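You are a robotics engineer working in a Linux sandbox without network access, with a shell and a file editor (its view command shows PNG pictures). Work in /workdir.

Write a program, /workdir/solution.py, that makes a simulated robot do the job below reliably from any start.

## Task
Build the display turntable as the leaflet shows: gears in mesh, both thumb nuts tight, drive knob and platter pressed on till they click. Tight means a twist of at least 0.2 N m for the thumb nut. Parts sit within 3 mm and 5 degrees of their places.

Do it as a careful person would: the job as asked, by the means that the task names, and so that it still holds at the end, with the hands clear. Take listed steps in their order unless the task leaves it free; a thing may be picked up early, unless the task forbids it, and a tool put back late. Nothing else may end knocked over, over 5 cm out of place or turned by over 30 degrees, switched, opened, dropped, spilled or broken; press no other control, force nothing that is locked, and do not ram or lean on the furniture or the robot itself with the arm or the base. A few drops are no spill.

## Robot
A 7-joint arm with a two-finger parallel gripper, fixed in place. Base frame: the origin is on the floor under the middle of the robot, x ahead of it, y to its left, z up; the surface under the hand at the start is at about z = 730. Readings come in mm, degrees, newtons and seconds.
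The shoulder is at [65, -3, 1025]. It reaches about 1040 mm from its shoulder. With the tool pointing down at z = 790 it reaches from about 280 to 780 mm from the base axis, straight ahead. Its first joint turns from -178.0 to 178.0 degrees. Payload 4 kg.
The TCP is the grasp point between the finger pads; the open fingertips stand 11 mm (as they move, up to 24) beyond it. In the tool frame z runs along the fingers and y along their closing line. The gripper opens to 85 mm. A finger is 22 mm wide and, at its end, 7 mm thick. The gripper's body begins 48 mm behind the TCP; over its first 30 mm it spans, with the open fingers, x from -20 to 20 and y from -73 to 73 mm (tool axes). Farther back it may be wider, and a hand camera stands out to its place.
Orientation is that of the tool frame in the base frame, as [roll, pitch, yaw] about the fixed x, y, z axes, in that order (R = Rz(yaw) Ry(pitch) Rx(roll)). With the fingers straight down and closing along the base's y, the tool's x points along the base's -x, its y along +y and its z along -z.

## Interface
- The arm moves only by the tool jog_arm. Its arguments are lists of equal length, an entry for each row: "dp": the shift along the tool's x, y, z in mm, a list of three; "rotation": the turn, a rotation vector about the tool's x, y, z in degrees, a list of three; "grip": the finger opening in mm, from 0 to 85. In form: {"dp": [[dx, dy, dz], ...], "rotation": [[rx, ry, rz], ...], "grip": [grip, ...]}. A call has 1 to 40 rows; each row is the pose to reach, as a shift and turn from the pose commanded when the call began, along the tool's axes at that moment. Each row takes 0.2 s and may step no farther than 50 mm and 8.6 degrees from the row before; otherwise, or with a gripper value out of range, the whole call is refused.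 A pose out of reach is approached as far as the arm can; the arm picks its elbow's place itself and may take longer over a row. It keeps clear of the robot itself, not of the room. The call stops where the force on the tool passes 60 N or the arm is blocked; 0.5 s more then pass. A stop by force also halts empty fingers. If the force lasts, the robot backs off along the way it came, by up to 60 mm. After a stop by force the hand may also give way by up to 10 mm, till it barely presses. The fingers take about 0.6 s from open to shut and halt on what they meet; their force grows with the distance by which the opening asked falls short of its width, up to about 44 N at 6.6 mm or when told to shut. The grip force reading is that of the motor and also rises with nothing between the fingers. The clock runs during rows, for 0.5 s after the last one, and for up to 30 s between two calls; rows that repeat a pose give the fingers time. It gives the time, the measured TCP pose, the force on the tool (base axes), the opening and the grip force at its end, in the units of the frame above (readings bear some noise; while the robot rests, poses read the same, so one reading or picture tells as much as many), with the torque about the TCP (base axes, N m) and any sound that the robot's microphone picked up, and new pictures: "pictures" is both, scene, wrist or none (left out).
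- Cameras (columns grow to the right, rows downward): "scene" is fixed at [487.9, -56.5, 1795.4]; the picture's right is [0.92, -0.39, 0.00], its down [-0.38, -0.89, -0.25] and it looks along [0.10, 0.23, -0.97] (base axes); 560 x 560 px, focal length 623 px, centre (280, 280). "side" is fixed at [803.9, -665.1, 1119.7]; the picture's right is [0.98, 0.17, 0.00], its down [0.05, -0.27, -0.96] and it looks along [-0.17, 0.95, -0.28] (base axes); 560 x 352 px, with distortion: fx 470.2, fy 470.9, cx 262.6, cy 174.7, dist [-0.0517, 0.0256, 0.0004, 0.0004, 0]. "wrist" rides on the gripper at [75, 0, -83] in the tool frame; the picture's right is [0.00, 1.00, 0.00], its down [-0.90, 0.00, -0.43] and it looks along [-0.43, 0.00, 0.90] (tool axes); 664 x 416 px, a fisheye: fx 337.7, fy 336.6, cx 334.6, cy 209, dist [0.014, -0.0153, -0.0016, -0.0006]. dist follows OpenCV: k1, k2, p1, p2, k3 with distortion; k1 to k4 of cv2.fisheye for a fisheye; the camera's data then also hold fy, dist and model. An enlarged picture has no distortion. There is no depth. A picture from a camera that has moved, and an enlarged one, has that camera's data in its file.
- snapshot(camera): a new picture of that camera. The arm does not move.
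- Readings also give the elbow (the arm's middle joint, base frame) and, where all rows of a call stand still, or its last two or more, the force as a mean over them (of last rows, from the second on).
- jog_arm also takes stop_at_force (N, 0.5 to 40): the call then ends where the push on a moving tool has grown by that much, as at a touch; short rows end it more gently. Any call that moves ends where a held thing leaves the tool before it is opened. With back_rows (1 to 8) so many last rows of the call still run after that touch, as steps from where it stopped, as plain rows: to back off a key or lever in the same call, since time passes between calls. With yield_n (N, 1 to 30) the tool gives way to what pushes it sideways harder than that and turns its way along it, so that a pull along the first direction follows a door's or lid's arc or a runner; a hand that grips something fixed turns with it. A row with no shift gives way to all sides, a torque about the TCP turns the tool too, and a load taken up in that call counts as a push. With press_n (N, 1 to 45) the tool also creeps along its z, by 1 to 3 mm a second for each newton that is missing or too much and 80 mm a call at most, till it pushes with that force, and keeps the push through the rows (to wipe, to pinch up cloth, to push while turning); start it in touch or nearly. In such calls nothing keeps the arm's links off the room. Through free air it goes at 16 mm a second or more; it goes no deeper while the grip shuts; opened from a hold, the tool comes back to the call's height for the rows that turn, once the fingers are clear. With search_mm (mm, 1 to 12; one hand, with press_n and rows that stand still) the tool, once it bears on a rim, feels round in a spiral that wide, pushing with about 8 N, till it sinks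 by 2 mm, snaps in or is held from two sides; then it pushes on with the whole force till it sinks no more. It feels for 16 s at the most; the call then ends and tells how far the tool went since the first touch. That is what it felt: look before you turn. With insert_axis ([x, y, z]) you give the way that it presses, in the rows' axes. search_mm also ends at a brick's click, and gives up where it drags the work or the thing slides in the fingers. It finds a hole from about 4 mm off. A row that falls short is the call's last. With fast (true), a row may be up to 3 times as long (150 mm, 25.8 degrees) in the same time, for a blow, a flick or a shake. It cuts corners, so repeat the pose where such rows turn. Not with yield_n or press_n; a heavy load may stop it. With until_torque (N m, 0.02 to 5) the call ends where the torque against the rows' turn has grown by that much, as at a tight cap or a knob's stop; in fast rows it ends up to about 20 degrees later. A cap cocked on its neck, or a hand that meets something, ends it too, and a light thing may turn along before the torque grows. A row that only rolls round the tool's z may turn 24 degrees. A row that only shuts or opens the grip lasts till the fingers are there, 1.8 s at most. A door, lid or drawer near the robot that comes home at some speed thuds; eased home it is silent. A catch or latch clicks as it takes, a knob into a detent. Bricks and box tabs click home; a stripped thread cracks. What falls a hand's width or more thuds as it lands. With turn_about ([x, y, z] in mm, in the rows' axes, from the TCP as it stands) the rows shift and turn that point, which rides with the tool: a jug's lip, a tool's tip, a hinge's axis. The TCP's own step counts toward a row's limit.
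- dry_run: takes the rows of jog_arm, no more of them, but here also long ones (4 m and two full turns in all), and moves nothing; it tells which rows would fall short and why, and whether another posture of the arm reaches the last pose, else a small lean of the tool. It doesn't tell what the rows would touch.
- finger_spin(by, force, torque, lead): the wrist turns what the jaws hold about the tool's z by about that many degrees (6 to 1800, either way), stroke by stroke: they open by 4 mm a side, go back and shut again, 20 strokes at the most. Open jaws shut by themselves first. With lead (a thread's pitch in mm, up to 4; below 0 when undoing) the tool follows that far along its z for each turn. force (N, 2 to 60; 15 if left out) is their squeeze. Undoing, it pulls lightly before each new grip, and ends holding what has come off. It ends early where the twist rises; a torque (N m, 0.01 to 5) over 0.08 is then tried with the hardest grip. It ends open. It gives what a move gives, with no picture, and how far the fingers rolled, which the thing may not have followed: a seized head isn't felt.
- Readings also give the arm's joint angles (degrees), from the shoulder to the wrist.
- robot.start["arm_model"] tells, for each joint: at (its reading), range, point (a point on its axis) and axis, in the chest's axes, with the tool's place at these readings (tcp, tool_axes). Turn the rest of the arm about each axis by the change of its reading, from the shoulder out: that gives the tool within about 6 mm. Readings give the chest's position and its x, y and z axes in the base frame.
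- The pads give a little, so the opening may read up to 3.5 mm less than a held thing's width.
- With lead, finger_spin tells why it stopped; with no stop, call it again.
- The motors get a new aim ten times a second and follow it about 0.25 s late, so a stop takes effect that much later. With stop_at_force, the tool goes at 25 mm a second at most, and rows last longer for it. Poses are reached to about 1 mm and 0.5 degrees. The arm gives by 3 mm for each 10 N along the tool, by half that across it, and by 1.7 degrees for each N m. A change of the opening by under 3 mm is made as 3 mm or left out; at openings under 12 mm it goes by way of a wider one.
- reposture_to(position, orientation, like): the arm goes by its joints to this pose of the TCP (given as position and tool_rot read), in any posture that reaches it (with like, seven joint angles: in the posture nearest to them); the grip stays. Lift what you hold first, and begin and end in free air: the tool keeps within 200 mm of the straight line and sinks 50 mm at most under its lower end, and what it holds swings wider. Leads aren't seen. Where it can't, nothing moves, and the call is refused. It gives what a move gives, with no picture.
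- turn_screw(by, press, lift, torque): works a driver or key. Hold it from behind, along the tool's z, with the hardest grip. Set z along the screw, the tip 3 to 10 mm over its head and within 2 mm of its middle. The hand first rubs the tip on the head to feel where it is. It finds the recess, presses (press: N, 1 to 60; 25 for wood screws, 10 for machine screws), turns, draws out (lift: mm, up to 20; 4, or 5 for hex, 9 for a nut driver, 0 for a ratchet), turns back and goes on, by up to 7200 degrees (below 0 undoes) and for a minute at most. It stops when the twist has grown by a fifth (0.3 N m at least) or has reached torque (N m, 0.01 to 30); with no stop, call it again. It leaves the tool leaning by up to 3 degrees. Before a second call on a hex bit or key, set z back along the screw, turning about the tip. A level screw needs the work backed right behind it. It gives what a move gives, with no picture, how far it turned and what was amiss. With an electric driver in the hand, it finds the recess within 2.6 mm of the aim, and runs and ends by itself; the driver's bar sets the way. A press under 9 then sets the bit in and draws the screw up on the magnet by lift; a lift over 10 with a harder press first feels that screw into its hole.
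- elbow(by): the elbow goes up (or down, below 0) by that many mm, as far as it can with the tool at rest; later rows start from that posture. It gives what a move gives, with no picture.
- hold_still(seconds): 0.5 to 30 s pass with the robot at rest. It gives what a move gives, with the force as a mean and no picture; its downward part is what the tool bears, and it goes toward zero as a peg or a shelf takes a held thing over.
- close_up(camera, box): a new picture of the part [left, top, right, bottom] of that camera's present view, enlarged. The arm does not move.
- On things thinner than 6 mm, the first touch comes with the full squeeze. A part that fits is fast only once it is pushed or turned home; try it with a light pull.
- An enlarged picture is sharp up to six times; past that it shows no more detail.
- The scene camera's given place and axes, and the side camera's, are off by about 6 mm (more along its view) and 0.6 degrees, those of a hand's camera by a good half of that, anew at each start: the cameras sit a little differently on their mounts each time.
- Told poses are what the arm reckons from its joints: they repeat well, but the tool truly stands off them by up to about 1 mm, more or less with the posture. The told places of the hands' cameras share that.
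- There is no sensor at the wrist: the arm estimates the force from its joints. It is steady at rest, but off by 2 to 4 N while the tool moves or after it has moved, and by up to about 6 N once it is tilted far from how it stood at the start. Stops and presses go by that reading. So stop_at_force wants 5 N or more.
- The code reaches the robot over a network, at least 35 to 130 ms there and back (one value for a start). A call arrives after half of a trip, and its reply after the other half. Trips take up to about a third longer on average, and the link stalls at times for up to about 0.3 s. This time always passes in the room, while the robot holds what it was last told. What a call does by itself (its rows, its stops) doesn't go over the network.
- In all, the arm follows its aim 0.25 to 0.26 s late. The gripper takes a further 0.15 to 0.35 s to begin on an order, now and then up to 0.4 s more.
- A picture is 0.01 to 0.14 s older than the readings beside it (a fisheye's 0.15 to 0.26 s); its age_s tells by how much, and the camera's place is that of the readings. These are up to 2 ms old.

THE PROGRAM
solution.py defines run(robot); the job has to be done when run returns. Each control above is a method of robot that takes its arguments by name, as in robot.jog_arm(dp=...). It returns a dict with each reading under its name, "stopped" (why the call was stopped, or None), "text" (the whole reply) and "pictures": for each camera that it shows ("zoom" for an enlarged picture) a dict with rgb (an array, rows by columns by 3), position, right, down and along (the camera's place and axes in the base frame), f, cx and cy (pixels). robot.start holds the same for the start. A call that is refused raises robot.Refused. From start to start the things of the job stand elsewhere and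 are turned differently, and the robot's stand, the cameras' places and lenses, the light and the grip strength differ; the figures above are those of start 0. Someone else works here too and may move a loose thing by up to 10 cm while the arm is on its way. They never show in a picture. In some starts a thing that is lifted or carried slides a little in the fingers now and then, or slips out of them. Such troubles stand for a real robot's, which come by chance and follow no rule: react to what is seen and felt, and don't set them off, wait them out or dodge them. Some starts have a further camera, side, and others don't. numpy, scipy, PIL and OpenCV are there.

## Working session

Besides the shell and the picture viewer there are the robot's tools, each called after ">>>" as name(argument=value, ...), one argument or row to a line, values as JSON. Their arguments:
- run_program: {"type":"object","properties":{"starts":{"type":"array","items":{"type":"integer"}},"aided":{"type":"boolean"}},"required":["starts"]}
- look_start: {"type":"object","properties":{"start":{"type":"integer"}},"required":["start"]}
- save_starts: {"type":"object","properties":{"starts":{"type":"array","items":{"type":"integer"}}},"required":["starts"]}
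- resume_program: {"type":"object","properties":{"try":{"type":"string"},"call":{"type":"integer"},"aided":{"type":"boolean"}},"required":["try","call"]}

Start 0 reads:
clock: 0.0
position: [274.9, 382.6, 998.7]
tool_rot: [179.9, 0.0, -180.0]
force: [0.0, 0.0, 0.0]
torque: [0.0, 0.0, 0.0]
opening: 85.2
grasp_force: 0.0
joint angles: [60.9, 20.1, 0.6, 90.7, -0.3, 69.1, 119.7]
elbow: [134.9, 124.2, 1419.9]
chest position: [-0.1, 0.2, 1024.8]
chest axes: [[1.0, 0.0, 0.0], [0.0, 1.0, 0.0], [0.0, 0.0, 1.0]]
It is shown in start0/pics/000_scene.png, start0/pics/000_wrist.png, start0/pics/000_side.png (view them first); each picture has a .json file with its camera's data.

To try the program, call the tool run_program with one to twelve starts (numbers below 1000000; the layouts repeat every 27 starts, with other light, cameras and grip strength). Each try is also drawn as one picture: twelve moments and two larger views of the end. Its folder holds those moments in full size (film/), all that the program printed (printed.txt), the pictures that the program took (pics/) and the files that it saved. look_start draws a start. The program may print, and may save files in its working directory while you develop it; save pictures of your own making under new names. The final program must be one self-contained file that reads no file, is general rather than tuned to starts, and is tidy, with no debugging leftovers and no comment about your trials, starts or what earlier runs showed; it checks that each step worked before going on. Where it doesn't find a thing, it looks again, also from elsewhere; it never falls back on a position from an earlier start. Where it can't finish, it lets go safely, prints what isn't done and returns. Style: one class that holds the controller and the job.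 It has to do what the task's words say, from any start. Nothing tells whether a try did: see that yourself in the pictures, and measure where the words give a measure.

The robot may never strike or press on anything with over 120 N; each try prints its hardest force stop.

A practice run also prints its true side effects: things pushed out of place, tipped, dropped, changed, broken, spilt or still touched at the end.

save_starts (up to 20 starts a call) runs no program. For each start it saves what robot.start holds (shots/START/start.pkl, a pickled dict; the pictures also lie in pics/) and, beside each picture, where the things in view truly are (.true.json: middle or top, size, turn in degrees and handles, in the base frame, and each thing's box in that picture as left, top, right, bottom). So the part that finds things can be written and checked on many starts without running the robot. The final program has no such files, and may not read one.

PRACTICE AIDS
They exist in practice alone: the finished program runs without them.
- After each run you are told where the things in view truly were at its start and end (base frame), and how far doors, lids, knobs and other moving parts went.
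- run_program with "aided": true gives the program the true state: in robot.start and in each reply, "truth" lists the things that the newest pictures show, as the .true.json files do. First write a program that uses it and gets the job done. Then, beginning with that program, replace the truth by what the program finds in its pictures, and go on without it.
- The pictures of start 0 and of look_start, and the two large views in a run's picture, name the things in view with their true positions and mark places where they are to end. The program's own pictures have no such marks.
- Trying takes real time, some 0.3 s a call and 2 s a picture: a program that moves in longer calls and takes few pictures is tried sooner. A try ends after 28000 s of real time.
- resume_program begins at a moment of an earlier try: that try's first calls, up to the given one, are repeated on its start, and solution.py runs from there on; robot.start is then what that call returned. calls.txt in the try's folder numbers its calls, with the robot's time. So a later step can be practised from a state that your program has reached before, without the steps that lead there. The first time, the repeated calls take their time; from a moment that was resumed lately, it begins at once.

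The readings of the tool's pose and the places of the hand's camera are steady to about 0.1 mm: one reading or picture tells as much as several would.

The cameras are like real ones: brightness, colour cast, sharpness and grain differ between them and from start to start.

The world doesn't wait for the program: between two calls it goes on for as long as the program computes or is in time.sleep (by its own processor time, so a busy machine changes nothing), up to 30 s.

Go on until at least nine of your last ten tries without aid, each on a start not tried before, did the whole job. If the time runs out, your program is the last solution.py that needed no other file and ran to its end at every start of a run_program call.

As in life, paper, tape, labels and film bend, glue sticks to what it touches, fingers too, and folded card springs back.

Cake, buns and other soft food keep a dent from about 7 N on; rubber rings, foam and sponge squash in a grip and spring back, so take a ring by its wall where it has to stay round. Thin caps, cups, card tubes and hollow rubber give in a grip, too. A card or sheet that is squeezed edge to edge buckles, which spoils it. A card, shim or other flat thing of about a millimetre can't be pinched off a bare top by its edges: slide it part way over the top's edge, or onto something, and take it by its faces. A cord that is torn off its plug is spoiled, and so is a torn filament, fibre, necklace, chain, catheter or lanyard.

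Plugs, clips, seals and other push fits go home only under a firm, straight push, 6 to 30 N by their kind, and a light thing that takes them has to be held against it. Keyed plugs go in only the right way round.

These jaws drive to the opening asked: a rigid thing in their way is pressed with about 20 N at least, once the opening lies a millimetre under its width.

```bash
cd /workdir; ls -laR . | head -50; cat start0/pics/*.json; nproc; free -g; python3 -c "import cv2, numpy, scipy; print(cv2.__version__, numpy.__version__, scipy.__version__)"; python3 --version
```

```text
.:
total 16
drwxr-xr-x  4 agent agent 4096 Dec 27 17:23 .
drwxr-xr-x 22 root  root  4096 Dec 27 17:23 ..
drwxr-xr-x  2 agent agent 4096 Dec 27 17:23 pics
drwxr-xr-x  3 agent agent 4096 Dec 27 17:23 start0

./pics:
total 8
drwxr-xr-x 2 agent agent 4096 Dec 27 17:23 .
drwxr-xr-x 4 agent agent 4096 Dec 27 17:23 ..

./start0:
total 12
drwxr-xr-x 3 agent agent 4096 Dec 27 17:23 .
drwxr-xr-x 4 agent agent 4096 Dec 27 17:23 ..
drwxr-xr-x 2 agent agent 4096 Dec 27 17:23 pics

./start0/pics:
total 1312
drwxr-xr-x 2 agent agent   4096 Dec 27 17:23 .
drwxr-xr-x 3 agent agent   4096 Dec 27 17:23 ..
-rw-r--r-- 1 agent agent    194 Jan  1  1970 000_scene.json
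-rw-r--r-- 1 agent agent 607819 Jan  1  1970 000_scene.png
-rw-r--r-- 1 agent agent    274 Jan  1  1970 000_side.json
-rw-r--r-- 1 agent agent 311143 Jan  1  1970 000_side.png
-rw-r--r-- 1 agent agent    270 Jan  1  1970 000_wrist.json
-rw-r--r-- 1 agent agent 400189 Jan  1  1970 000_wrist.png
{"position": [487.9, -56.5, 1795.4], "right": [0.9214, -0.3886, 0.0], "down": [-0.3759, -0.8914, -0.2531], "along": [0.0984, 0.2332, -0.9674], "f": 623.1, "cx": 280.0, "cy": 280.0, "age_s": 0.1}{"position": [803.9, -665.1, 1119.7], "right": [0.9849, 0.1733, 0.0], "down": [0.0478, -0.2715, -0.9613], "along": [-0.1666, 0.9467, -0.2757], "f": 470.2, "cx": 262.6, "cy": 174.7, "fy": 470.9, "dist": [-0.0517, 0.0256, 0.0004, 0.0004, 0], "model": "radial", "age_s": 0.085}{"position": [199.8, 382.4, 1081.4], "right": [-0.0012, 1.0, 0.0011], "down": [0.9029, 0.0005, 0.4298], "along": [0.4298, 0.0015, -0.9029], "f": 337.7, "cx": 334.6, "cy": 209.0, "fy": 336.6, "dist": [0.014, -0.0153, -0.0016, -0.0006], "model": "fisheye", "age_s": 0.214}2
               total        used        free      shared  buff/cache   available
Mem:               3           0           3           0           0           3
Swap:              0           0           0
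4.12.0 2.3.5 1.16.1
Python 3.13.15
```

View /workdir/start0/pics/000_scene.png

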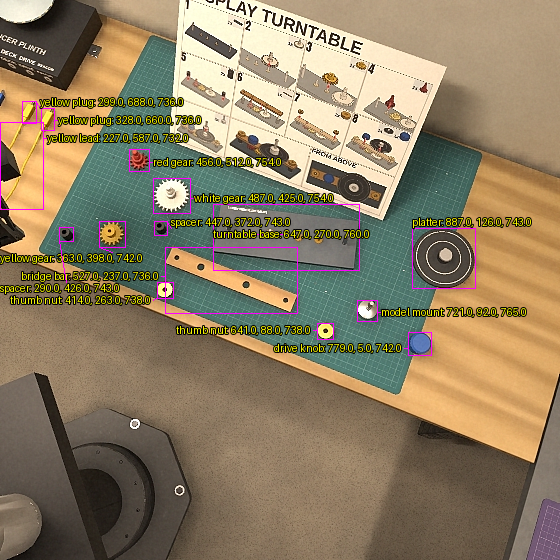

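View /workdir/start0/pics/000_wrist.png

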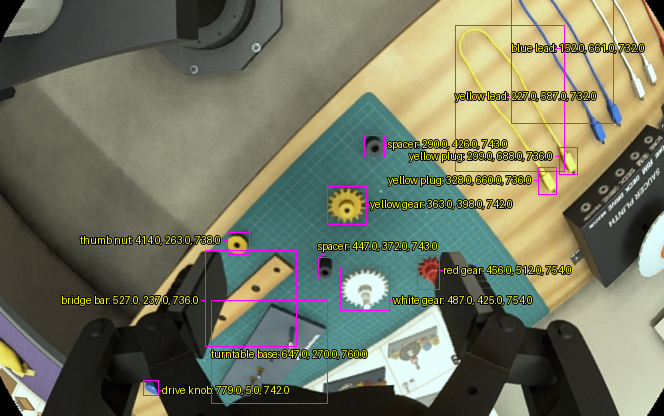

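View /workdir/start0/pics/000_side.png

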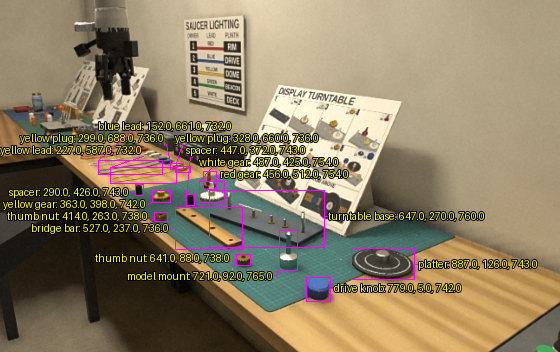

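>>> save_starts(
  starts=[0,1,2,3,4,5,6,7,8,9,10,11,12,13,14,15,16,17,18,19],
)

```text
shots/0: start.pkl, pics/000_scene.true.json, pics/000_wrist.true.json, pics/000_side.true.json
shots/1: start.pkl, pics/000_scene.true.json, pics/000_wrist.true.json, pics/000_side.true.json
shots/2: start.pkl, pics/000_scene.true.json, pics/000_wrist.true.json, pics/000_side.true.json
shots/3: start.pkl, pics/000_scene.true.json, pics/000_wrist.true.json, pics/000_side.true.json
shots/4: start.pkl, pics/000_scene.true.json, pics/000_wrist.true.json, pics/000_side.true.json
shots/5: start.pkl, pics/000_scene.true.json, pics/000_wrist.true.json, pics/000_side.true.json
shots/6: start.pkl, pics/000_scene.true.json, pics/000_wrist.true.json, pics/000_side.true.json
shots/7: start.pkl, pics/000_scene.true.json, pics/000_wrist.true.json, pics/000_side.true.json
shots/8: start.pkl, pics/000_scene.true.json, pics/000_wrist.true.json, pics/000_side.true.json
shots/9: start.pkl, pics/000_scene.true.json, pics/000_wrist.true.json, pics/000_side.true.json
shots/10: start.pkl, pics/000_scene.true.json, pics/000_wrist.true.json, pics/000_side.true.json
shots/11: start.pkl, pics/000_scene.true.json, pics/000_wrist.true.json, pics/000_side.true.json
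shots/12: start.pkl, pics/000_scene.true.json, pics/000_wrist.true.json, pics/000_side.true.json
shots/13: start.pkl, pics/000_scene.true.json, pics/000_wrist.true.json, pics/000_side.true.json
shots/14: start.pkl, pics/000_scene.true.json, pics/000_wrist.true.json, pics/000_side.true.json
shots/15: start.pkl, pics/000_scene.true.json, pics/000_wrist.true.json, pics/000_side.true.json
shots/16: start.pkl, pics/000_scene.true.json, pics/000_wrist.true.json, pics/000_side.true.json
shots/17: start.pkl, pics/000_scene.true.json, pics/000_wrist.true.json, pics/000_side.true.json
shots/18: start.pkl, pics/000_scene.true.json, pics/000_wrist.true.json, pics/000_side.true.json
shots/19: start.pkl, pics/000_scene.true.json, pics/000_wrist.true.json, pics/000_side.true.json
```

```bash
cd /workdir; cat > solution.py <<'EOF'
import numpy as np, pickle
from PIL import Image
def run(robot):
    s = robot.start
    print({k:(v if k not in ('pictures',) else list(v)) for k,v in s.items()})
    for box in ([165,0,455,230],[175,0,315,100],[300,20,450,130],[165,70,310,190],[290,100,440,220],[205,190,365,280],[50,135,210,310],[150,230,310,330],[310,220,490,370]):
        r = robot.close_up(camera='scene', box=box)
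    print({k:v for k,v in r.items() if k!='pictures'})
    print({k:(v if k!='rgb' else v.shape) for k,v in r['pictures']['zoom'].items()})
    for box in ([230,80,410,245],[170,180,340,280],[130,160,240,240],[220,220,420,310]):
        r = robot.close_up(camera='side', box=box)
EOF
```

```text
(no output)
```

>>> run_program(
  starts=[0],
  aided=true,
)

```text
start 0: the program ran to its end; ended at 1 s after 13 calls; force stops 0; side effects: none; picture: runs/002_start0/film.png
truly, at the start (base frame, mm): turntable base middle [647.0, 270.0, 760.0], turned 150.0 degrees; red gear middle [456.0, 512.0, 754.0], turned 70.0 degrees; yellow gear middle [363.0, 398.0, 742.0], turned -141.0 degrees; white gear middle [487.0, 425.0, 754.0], turned -141.0 degrees; bridge bar middle [527.0, 237.0, 736.0], turned -45.0 degrees; spacer middle [290.0, 426.0, 743.0], turned -159.0 degrees; spacer middle [447.0, 372.0, 743.0], turned 82.0 degrees; model mount middle [721.0, 92.0, 765.0], turned 86.0 degrees; thumb nut middle [414.0, 263.0, 738.0], turned 11.0 degrees; thumb nut middle [641.0, 88.0, 738.0], turned -140.0 degrees; drive knob middle [779.0, 5.0, 742.0], turned -111.0 degrees; platter middle [887.0, 126.0, 743.0], turned 170.0 degrees; yellow lead middle [227.0, 587.0, 732.0]; yellow plug middle [328.0, 660.0, 736.0], turned -45.0 degrees; yellow plug middle [299.0, 688.0, 736.0], turned -45.0 degrees; blue lead middle [152.0, 661.0, 732.0]
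truly, at the end (base frame, mm): turntable base middle [647.0, 270.0, 760.0], turned 150.0 degrees; red gear middle [456.0, 512.0, 754.0], turned 70.0 degrees; yellow gear middle [363.0, 398.0, 742.0], turned -141.0 degrees; white gear middle [487.0, 425.0, 754.0], turned -141.0 degrees; bridge bar middle [527.0, 237.0, 736.0], turned -45.0 degrees; spacer middle [290.0, 426.0, 743.0], turned -159.0 degrees; spacer middle [447.0, 372.0, 743.0], turned 82.0 degrees; model mount middle [721.0, 92.0, 765.0], turned 86.0 degrees; thumb nut middle [414.0, 263.0, 738.0], turned 11.0 degrees; thumb nut middle [641.0, 88.0, 738.0], turned -140.0 degrees; drive knob middle [779.0, 5.0, 742.0], turned -111.0 degrees; platter middle [887.0, 126.0, 743.0], turned 170.0 degrees; yellow lead middle [227.0, 587.0, 732.0]; yellow plug middle [328.0, 660.0, 736.0], turned -45.0 degrees; yellow plug middle [299.0, 688.0, 736.0], turned -45.0 degrees; blue lead middle [152.0, 661.0, 732.0]
 [250.0, 90.0, 57.0], 'yaw': 150.0, 'tilt': 0, 'foot_top_z': [732.0, 789.0]}, {'name': 'red gear', 'centre': [456.0, 512.0, 754.0], 'size': [35.0, 35.0, 44.0], 'yaw': 70.0, 'tilt': 0, 'foot_top_z': [732.0, 776.0]}, {'name': 'yellow gear', 'centre': [363.0, 398.0, 742.0], 'size': [45.0, 45.0, 20.0], 'yaw': -141.0, 'tilt': 0, 'foot_top_z': [732.0, 752.0]}, {'name': 'white gear', 'centre': [487.0, 425.0, 754.0], 'size': [65.0, 65.0, 44.0], 'yaw': -141.0, 'tilt': 0, 'foot_top_z': [732.0, 776.0]}, {'name': 'bridge bar', 'centre': [527.0, 237.0, 736.0], 'size': [236.0, 32.0, 9.0], 'yaw': -45.0, 'tilt': 0, 'foot_top_z': [732.0, 741.0]}, {'name': 'spacer', 'centre': [290.0, 426.0, 743.0], 'size': [18.0, 18.0, 23.0], 'yaw': -159.0, 'tilt': 0, 'foot_top_z': [732.0, 755.0]}, {'name': 'spacer', 'centre': [447.0,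 372.0, 743.0], 'size': [18.0, 18.0, 23.0], 'yaw': 82.0, 'tilt': 0, 'foot_top_z': [732.0, 755.0]}, {'name': 'model mount', 'centre': [721.0, 92.0, 765.0], 'size': [32.0, 32.0, 66.0], 'yaw': 86.0, 'tilt': 0, 'foot_top_z': [732.0, 798.0]}, {'name': 'thumb nut', 'centre': [414.0, 263.0, 738.0], 'size': [26.0, 26.0, 13.0], 'yaw': 11.0, 'tilt': 0, 'foot_top_z': [732.0, 745.0]}, {'name': 'thumb nut', 'centre': [641.0, 88.0, 738.0], 'size': [26.0, 26.0, 13.0], 'yaw': -140.0, 'tilt': 0, 'foot_top_z': [732.0, 745.0]}, {'name': 'drive knob', 'centre': [779.0, 5.0, 742.0], 'size': [36.0, 36.0, 20.0], 'yaw': -111.0, 'tilt': 6, 'foot_top_z': [729.0, 754.0]}, {'name': 'platter', 'centre': [887.0, 126.0, 743.0], 'size': [110.0, 110.0, 22.0], 'yaw': 170.0, 'tilt': 0, 'foot_top_z': [732.0, 754.0]}, {'name': 'yellow lead', 'centre': [227.0, 587.0, 732.0], 'corners': [[155.0, 537.0, 732.0], [177.0, 518.0, 732.0], [313.0, 645.0, 736.0], [284.0, 673.0, 736.0]], 'top_z': 737.0}, {'name': 'yellow plug', 'centre': [328.0, 660.0, 736.0], 'size': [13.0, 13.0, 46.0], 'yaw': -45.0, 'tilt': 90, 'foot_top_z': [730.0, 743.0]}, {'name': 'yellow plug', 'centre': [299.0, 688.0, 736.0], 'size': [13.0, 13.0, 46.0], 'yaw': -45.0, 'tilt': 90, 'foot_top_z': [730.0, 743.0]}, {'name': 'blue lead', 'centre': [152.0, 661.0, 732.0], 'corners': [[77.0, 611.0, 732.0], [98.0, 590.0, 732.0], [238.0, 719.0, 736.0], [210.0, 747.0, 736.0]], 'top_z': 737.0}]}
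{'position': array([ 487.9,  -56.5, 1795.4]), 'right': array([ 0.9214, -0.3886,  0.    ]), 'down': array([-0.3759, -0.8914, -0.2531]), 'along': array([ 0.0984,  0.2332, -0.9674]), 'f': 1938.7, 'cx': -93.3, 'cy': 233.3, 'age_s': 0.115, 'rgb': (560, 560, 3)}
```

```bash
cd /workdir; ls -R runs/002_start0 shots/0; cat runs/002_start0/printed.txt | head -c 6000; cat runs/002_start0/calls.txt
```

```text
runs/002_start0:
calls.txt
film
film.png
pics
printed.txt
solution.py

runs/002_start0/film:
00_0s.png
01_0s.png
02_0s.png
03_0s.png
04_0s.png
05_0s.png
06_1s.png
07_1s.png
08_1s.png
09_1s.png
10_1s.png
11_1s.png

runs/002_start0/pics:
000_scene.json
000_scene.png
000_side.json
000_side.png
000_wrist.json
000_wrist.png
001_zoom.json
001_zoom.png
002_zoom.json
002_zoom.png
003_zoom.json
003_zoom.png
004_zoom.json
004_zoom.png
005_zoom.json
005_zoom.png
006_zoom.json
006_zoom.png
007_zoom.json
007_zoom.png
008_zoom.json
008_zoom.png
009_zoom.json
009_zoom.png
010_zoom.json
010_zoom.png
011_zoom.json
011_zoom.png
012_zoom.json
012_zoom.png
013_zoom.json
013_zoom.png

shots/0:
pics
start.pkl

shots/0/pics:
000_scene.json
000_scene.png
000_scene.true.json
000_side.json
000_side.png
000_side.true.json
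000_wrist.json
000_wrist.png
000_wrist.true.json
{'stopped': None, 'text': 'clock: 0.0\nposition: [274.9, 382.6, 998.7]\ntool_rot: [179.9, 0.0, -180.0]\nforce: [0.0, 0.0, 0.0]\ntorque: [0.0, 0.0, 0.0]\nopening: 85.2\ngrasp_force: 0.0\njoint angles: [60.9, 20.1, 0.6, 90.7, -0.3, 69.1, 119.7]\nelbow: [134.9, 124.2, 1419.9]\nchest position: [-0.1, 0.2, 1024.8]\nchest axes: [[1.0, 0.0, 0.0], [0.0, 1.0, 0.0], [0.0, 0.0, 1.0]]', 'clock': 0.0, 'position': [274.9, 382.6, 998.7], 'tool_rot': [179.9, 0.0, -180.0], 'force': [0.0, 0.0, 0.0], 'torque': [0.0, 0.0, 0.0], 'opening': 85.2, 'grasp_force': 0.0, 'joint angles': [60.9, 20.1, 0.6, 90.7, -0.3, 69.1, 119.7], 'elbow': [134.9, 124.2, 1419.9], 'chest position': [-0.1, 0.2, 1024.8], 'chest axes': [[1.0, 0.0, 0.0], [0.0, 1.0, 0.0], [0.0, 0.0, 1.0]], 'truth': [{'name': 'turntable base', 'centre': [647.0, 270.0, 760.0], 'size': [250.0, 90.0, 57.0], 'yaw': 150.0, 'tilt': 0, 'foot_top_z': [732.0, 789.0]}, {'name': 'red gear', 'centre': [456.0, 512.0, 754.0], 'size': [35.0, 35.0, 44.0], 'yaw': 70.0, 'tilt': 0, 'foot_top_z': [732.0, 776.0]}, {'name': 'yellow gear', 'centre': [363.0, 398.0, 742.0], 'size': [45.0, 45.0, 20.0], 'yaw': -141.0, 'tilt': 0, 'foot_top_z': [732.0, 752.0]}, {'name': 'white gear', 'centre': [487.0, 425.0, 754.0], 'size': [65.0, 65.0, 44.0], 'yaw': -141.0, 'tilt': 0, 'foot_top_z': [732.0, 776.0]}, {'name': 'bridge bar', 'centre': [527.0, 237.0, 736.0], 'size': [236.0, 32.0, 9.0], 'yaw': -45.0, 'tilt': 0, 'foot_top_z': [732.0, 741.0]}, {'name': 'spacer', 'centre': [290.0, 426.0, 743.0], 'size': [18.0, 18.0, 23.0], 'yaw': -159.0, 'tilt': 0, 'foot_top_z': [732.0, 755.0]}, {'name': 'spacer', 'centre': [447.0, 372.0, 743.0], 'size': [18.0, 18.0, 23.0], 'yaw': 82.0, 'tilt': 0, 'foot_top_z': [732.0, 755.0]}, {'name': 'model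 mount', 'centre': [721.0, 92.0, 765.0], 'size': [32.0, 32.0, 66.0], 'yaw': 86.0, 'tilt': 0, 'foot_top_z': [732.0, 798.0]}, {'name': 'thumb nut', 'centre': [414.0, 263.0, 738.0], 'size': [26.0, 26.0, 13.0], 'yaw': 11.0, 'tilt': 0, 'foot_top_z': [732.0, 745.0]}, {'name': 'thumb nut', 'centre': [641.0, 88.0, 738.0], 'size': [26.0, 26.0, 13.0], 'yaw': -140.0, 'tilt': 0, 'foot_top_z': [732.0, 745.0]}, {'name': 'drive knob', 'centre': [779.0, 5.0, 742.0], 'size': [36.0, 36.0, 20.0], 'yaw': -111.0, 'tilt': 6, 'foot_top_z': [729.0, 754.0]}, {'name': 'platter', 'centre': [887.0, 126.0, 743.0], 'size': [110.0, 110.0, 22.0], 'yaw': 170.0, 'tilt': 0, 'foot_top_z': [732.0, 754.0]}, {'name': 'yellow lead', 'centre': [227.0, 587.0, 732.0], 'corners': [[155.0, 537.0, 732.0], [177.0, 518.0, 732.0], [313.0, 645.0, 736.0], [284.0, 673.0, 736.0]], 'top_z': 737.0}, {'name': 'yellow plug', 'centre': [328.0, 660.0, 736.0], 'size': [13.0, 13.0, 46.0], 'yaw': -45.0, 'tilt': 90, 'foot_top_z': [730.0, 743.0]}, {'name': 'yellow plug', 'centre': [299.0, 688.0, 736.0], 'size': [13.0, 13.0, 46.0], 'yaw': -45.0, 'tilt': 90, 'foot_top_z': [730.0, 743.0]}, {'name': 'blue lead', 'centre': [152.0, 661.0, 732.0], 'corners': [[77.0, 611.0, 732.0], [98.0, 590.0, 732.0], [238.0, 719.0, 736.0], [210.0, 747.0, 736.0]], 'top_z': 737.0}], 'pictures': ['scene', 'wrist', 'side'], 'arm_model': {'at': [60.94, 20.09, 0.63, 90.73, -0.25, 69.1, 119.74], 'range': [[-175.0, 175.0], [-126.0, 126.0], [-175.0, 175.0], [2.0, 145.0], [-175.0, 175.0], [-117.0, 117.0], [-175.0, 175.0]], 'point': [[60.0, 0.0, -128.4], [64.7, -2.6, 0.0], [105.4, 57.5, 197.6], [134.9, 123.8, 395.1], [226.0, 296.1, 321.1], [275.0, 382.2, 283.4], [274.9, 382.5, 116.0]], 'axis': [[0.0, 0.0, 1.0], [-0.8741, 0.4857, 0.0], [-0.1668, -0.3002, -0.9392], [-0.8691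, 0.4947, -0.0038], [-0.4636, -0.8117, 0.3553], [-0.8683, 0.4961, 0.0004], [-0.0004, -0.0015, 1.0]], 'slides': [False, False, False, False, False, False, False], 'tcp': [274.9, 382.7, -26.1], 'tool_axes': [[-1.0, 0.0, -0.0004], [0.0, 1.0, 0.0015], [0.0004, 0.0015, -1.0]]}}
{'stopped': None, 'text': '3.11 times; it has an f, cx and cy of its own', '3.11 times; it has an f, cx and cy of its own': '', 'truth': [{'name': 'turntable base', 'centre': [647.0, 270.0, 760.0], 'size': [250.0, 90.0, 57.0], 'yaw': 150.0, 'tilt': 0, 'foot_top_z': [732.0, 789.0]}, {'name': 'red gear', 'centre': [456.0, 512.0, 754.0], 'size': [35.0, 35.0, 44.0], 'yaw': 70.0, 'tilt': 0, 'foot_top_z': [732.0, 776.0]}, {'name': 'yellow gear', 'centre': [363.0, 398.0, 742.0], 'size': [45.0, 45.0, 20.0], 'yaw': -141.0, 'tilt': 0, 'foot_top_z': [732.0, 752.0]}, {'name': 'white gear', 'centre': [487.0, 425.0, 754.0], 'size': [65.0, 65.0, 44.0], 'yaw': -141.0, 'tilt': 0, 'foot_top_z': [732.0, 776.0]}, {'name': 'bridge bar', 'centre': [527.0, 237.0, 736.0], 'size': [236.0, 32.0, 9.0], 'yaw': -45.0, 'tilt': 0, 'foot_top_z': [732.0, 741.0]}, {'name': 'spacer', 'centre': [290.0, 426.0, 743.0], 'size': [18.0, 18.0, 23.0], 'yaw': -159.0, 'tilt': 0, 'foot_top_z': [732.0, 755.0]}, {'name': 'spacer', 'centre': [447.0, 372.0, 743.0], 'size': [18.0, 18.0, 23.0], 'yaw': 82.0, 'tilt': 0, 'foot_top_z': [732.0, 755.0]}, {'name': 'model mount', 'centre': [721.0, 92.0, 765.0], 'size': [32.0, 32.0, 66.0], 'yaw': 86.0, 'tilt': 0, 'foot_top_z': [732.0, 798.0]}, {'name': 'thumb nut', 'centre': [414.0, 263.0, 738.0], 'size': [26.0, 26.0, 13.0], 'yaw': 11.0, 'tilt': 0, 'foot_top_z': [732.0, 745.0]}, {'name': 'thumb nut', 'centre': [641.0, 88.0, 738.0], 'size': [26.0, 26.0, 13.0], 'yaw': -140.0, 'tilt': 0, 'foot_top_z': [732.0, 745.0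]}, {'name': 'drive knob', 'centre': [779.0, 5.0, 742.0], 'size': [36.0, 36.0, 20.0], 'yaw': -111.0, 'tilt': 6, 'foot_top_z': [729.0, 754.0]}, {'name': 'platter', 'centre': [887.0, 126.0, 743.0], 'size': [110.0, 110.0, 22.0], 'yaw': 170.0, 'tilt': 0, 'foot_top_z': [732.0, 754.0]}, {'name': 'yellow lead', 'centre': [227.0, 587.0, 732.0], 'corners': [[155.0, 537.0, 732.0], [177.0, 518.0, 732.0], [313.0, 645.0, 736.0], [284.0, 673.0, 736.0]], 'top_z': 737.0}, {'name': 'yellow plug', 'centre': [328.0, 660.0, 736.0], 'size': [13.0, 13.0, 46.0], 'yaw': -45.0, 'tilt': 90, 'foot_top_z': [730.0, 743.0]}, {'name': 'yellow plug', 'centre': [291 0.1 s close_up
2 0.1 s close_up
3 0.2 s close_up
4 0.2 s close_up
5 0.3 s close_up
6 0.4 s close_up
7 0.4 s close_up
8 0.5 s close_up
9 0.6 s close_up
10 0.6 s close_up
11 0.7 s close_up
12 0.7 s close_up
13 0.8 s close_up
```

View /workdir/runs/002_start0/pics/001_zoom.png

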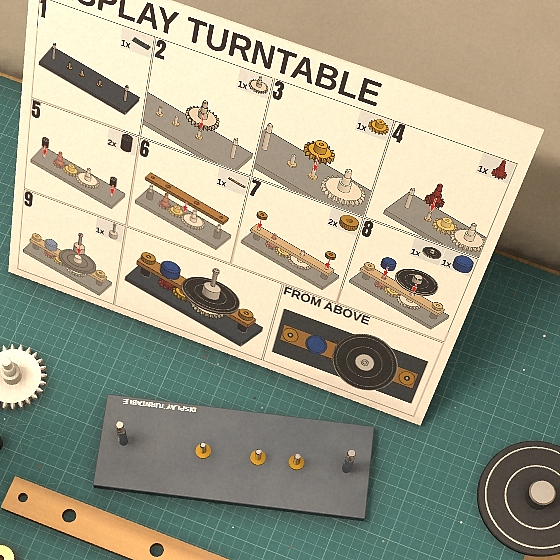

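View /workdir/runs/002_start0/pics/002_zoom.png

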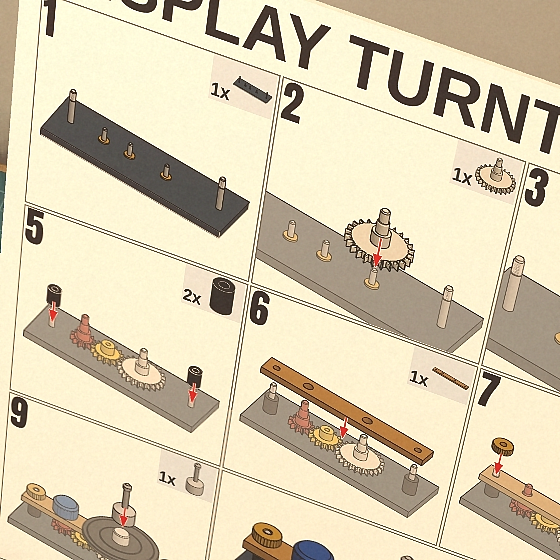

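View /workdir/runs/002_start0/pics/003_zoom.png

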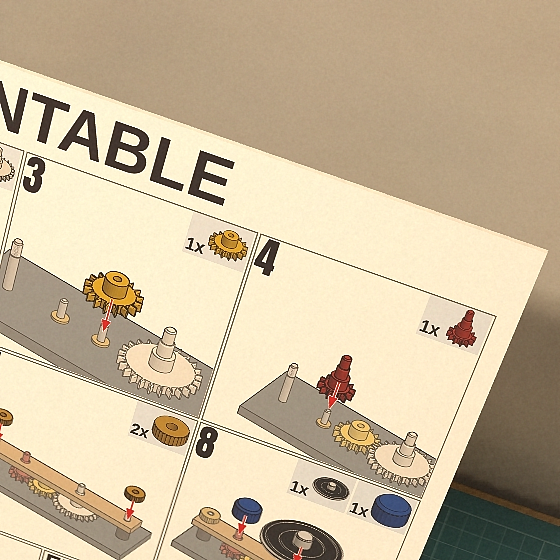

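View /workdir/runs/002_start0/pics/004_zoom.png

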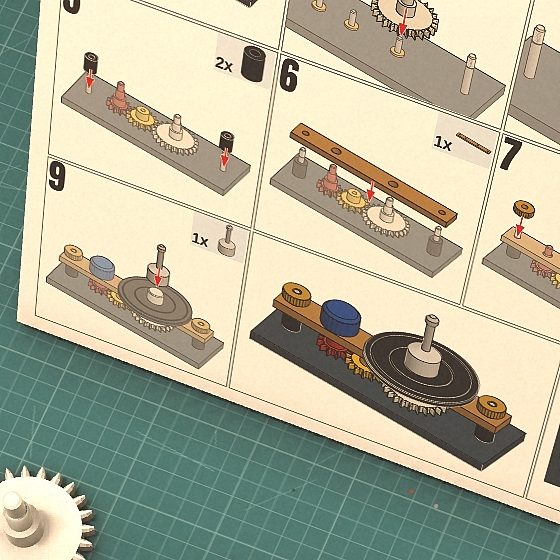

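View /workdir/runs/002_start0/pics/005_zoom.png

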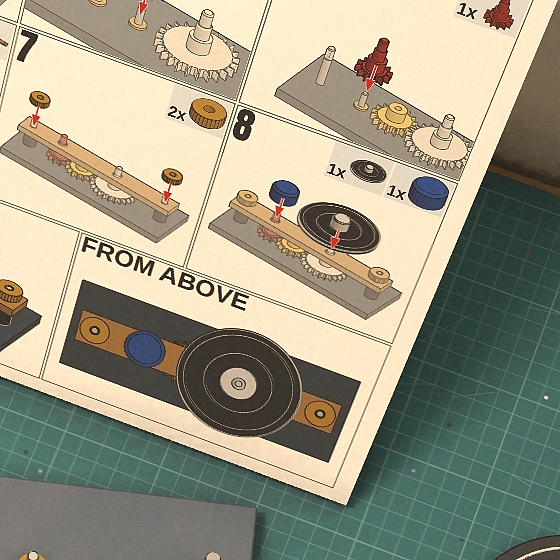

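View /workdir/runs/002_start0/pics/011_zoom.png

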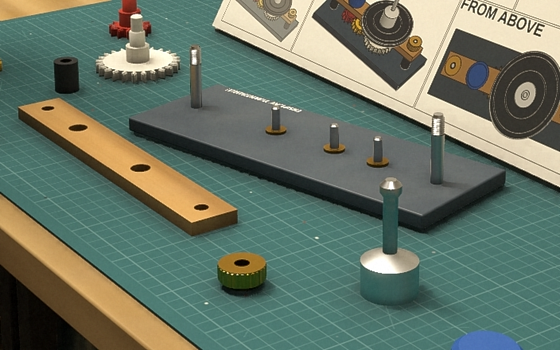

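```bash
cd /workdir; cat shots/0/pics/000_scene.true.json | head -c 1500; echo; cat > /tmp/sum.py <<'EOF'
import pickle, json, numpy as np
from PIL import Image
ims=[]
for s in range(20):
    d=pickle.load(open(f'shots/{s}/start.pkl','rb'))
    print(s, d['position'], d['tool_rot'], d['joint angles'], d['chest position'], list(d['pictures']), d['pictures']['scene']['position'], d['pictures']['scene']['along'], d['pictures']['scene']['f'])
    t={}
    for c in d['pictures']:
        for o in json.load(open(f'shots/{s}/pics/000_{c}.true.json')):
            t[(o['name'],tuple(o['centre']))]=o
    print('    ', '; '.join(f"{o['name']} {o['centre']} {o.get('yaw')}/{o.get('tilt')}" for o in t.values() if 'lead' not in o['name'] and 'plug' not in o['name']))
    ims.append(d['pictures']['scene']['rgb'])
for k in range(0,20,6):
    x=ims[k:k+6]
    while len(x)<6: x.append(np.zeros_like(ims[0]))
    Image.fromarray(np.vstack([np.hstack(x[:3]),np.hstack(x[3:])])).save(f'/tmp/m{k}.png')
EOF
python3 /tmp/sum.py
```

```text
{"time_s": 0.0, "things": [{"name": "turntable base", "centre": [647.0, 270.0, 760.0], "size": [250.0, 90.0, 57.0], "yaw": 150.0, "tilt": 0, "foot_top_z": [732.0, 789.0], "box": [213, 204, 359, 270]}, {"name": "red gear", "centre": [456.0, 512.0, 754.0], "size": [35.0, 35.0, 44.0], "yaw": 70.0, "tilt": 0, "foot_top_z": [732.0, 776.0], "box": [129, 149, 149, 171]}, {"name": "yellow gear", "centre": [363.0, 398.0, 742.0], "size": [45.0, 45.0, 20.0], "yaw": -141.0, "tilt": 0, "foot_top_z": [732.0, 752.0], "box": [99, 221, 125, 247]}, {"name": "white gear", "centre": [487.0, 425.0, 754.0], "size": [65.0, 65.0, 44.0], "yaw": -141.0, "tilt": 0, "foot_top_z": [732.0, 776.0], "box": [153, 178, 190, 213]}, {"name": "bridge bar", "centre": [527.0, 237.0, 736.0], "size":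 [236.0, 32.0, 9.0], "yaw": -45.0, "tilt": 0, "foot_top_z": [732.0, 741.0], "box": [165, 247, 297, 313]}, {"name": "spacer", "centre": [290.0, 426.0, 743.0], "size": [18.0, 18.0, 23.0], "yaw": -159.0, "tilt": 0, "foot_top_z": [732.0, 755.0], "box": [59, 227, 73, 241]}, {"name": "spacer", "centre": [447.0, 372.0, 743.0], "size": [18.0, 18.0, 23.0], "yaw": 82.0, "tilt": 0, "foot_top_z": [732.0, 755.0], "box": [154, 221, 167, 235]}, {"name": "model mount", "centre": [721.0, 92.0, 765.0], "size": [32.0, 32.0, 66.0], "yaw": 86.0, "tilt": 0, "foot_top_z": [732.0, 798.0], "box": [357, 300, 377, 321]}, {"name": "thumb nut", "centre": [414.0, 263.0, 738.0], "size": [26.0, 26.0, 13.0], "yaw": 11.0, "tilt": 0, "foot_top_z": [732.0,
0 [274.9, 382.6, 998.7] [179.9, 0.0, -180.0] [60.9, 20.1, 0.6, 90.7, -0.3, 69.1, 119.7] [-0.1, 0.2, 1024.8] ['scene', 'wrist', 'side'] [ 487.9  -56.5 1795.4] [ 0.0984  0.2332 -0.9674] 623.1Traceback (most recent call last):
  File "/tmp/sum.py", line 10, in <module>
    t[(o['name'],tuple(o['centre']))]=o
       ~^^^^^^^^
TypeError: string indices must be integers, not 'str'
```

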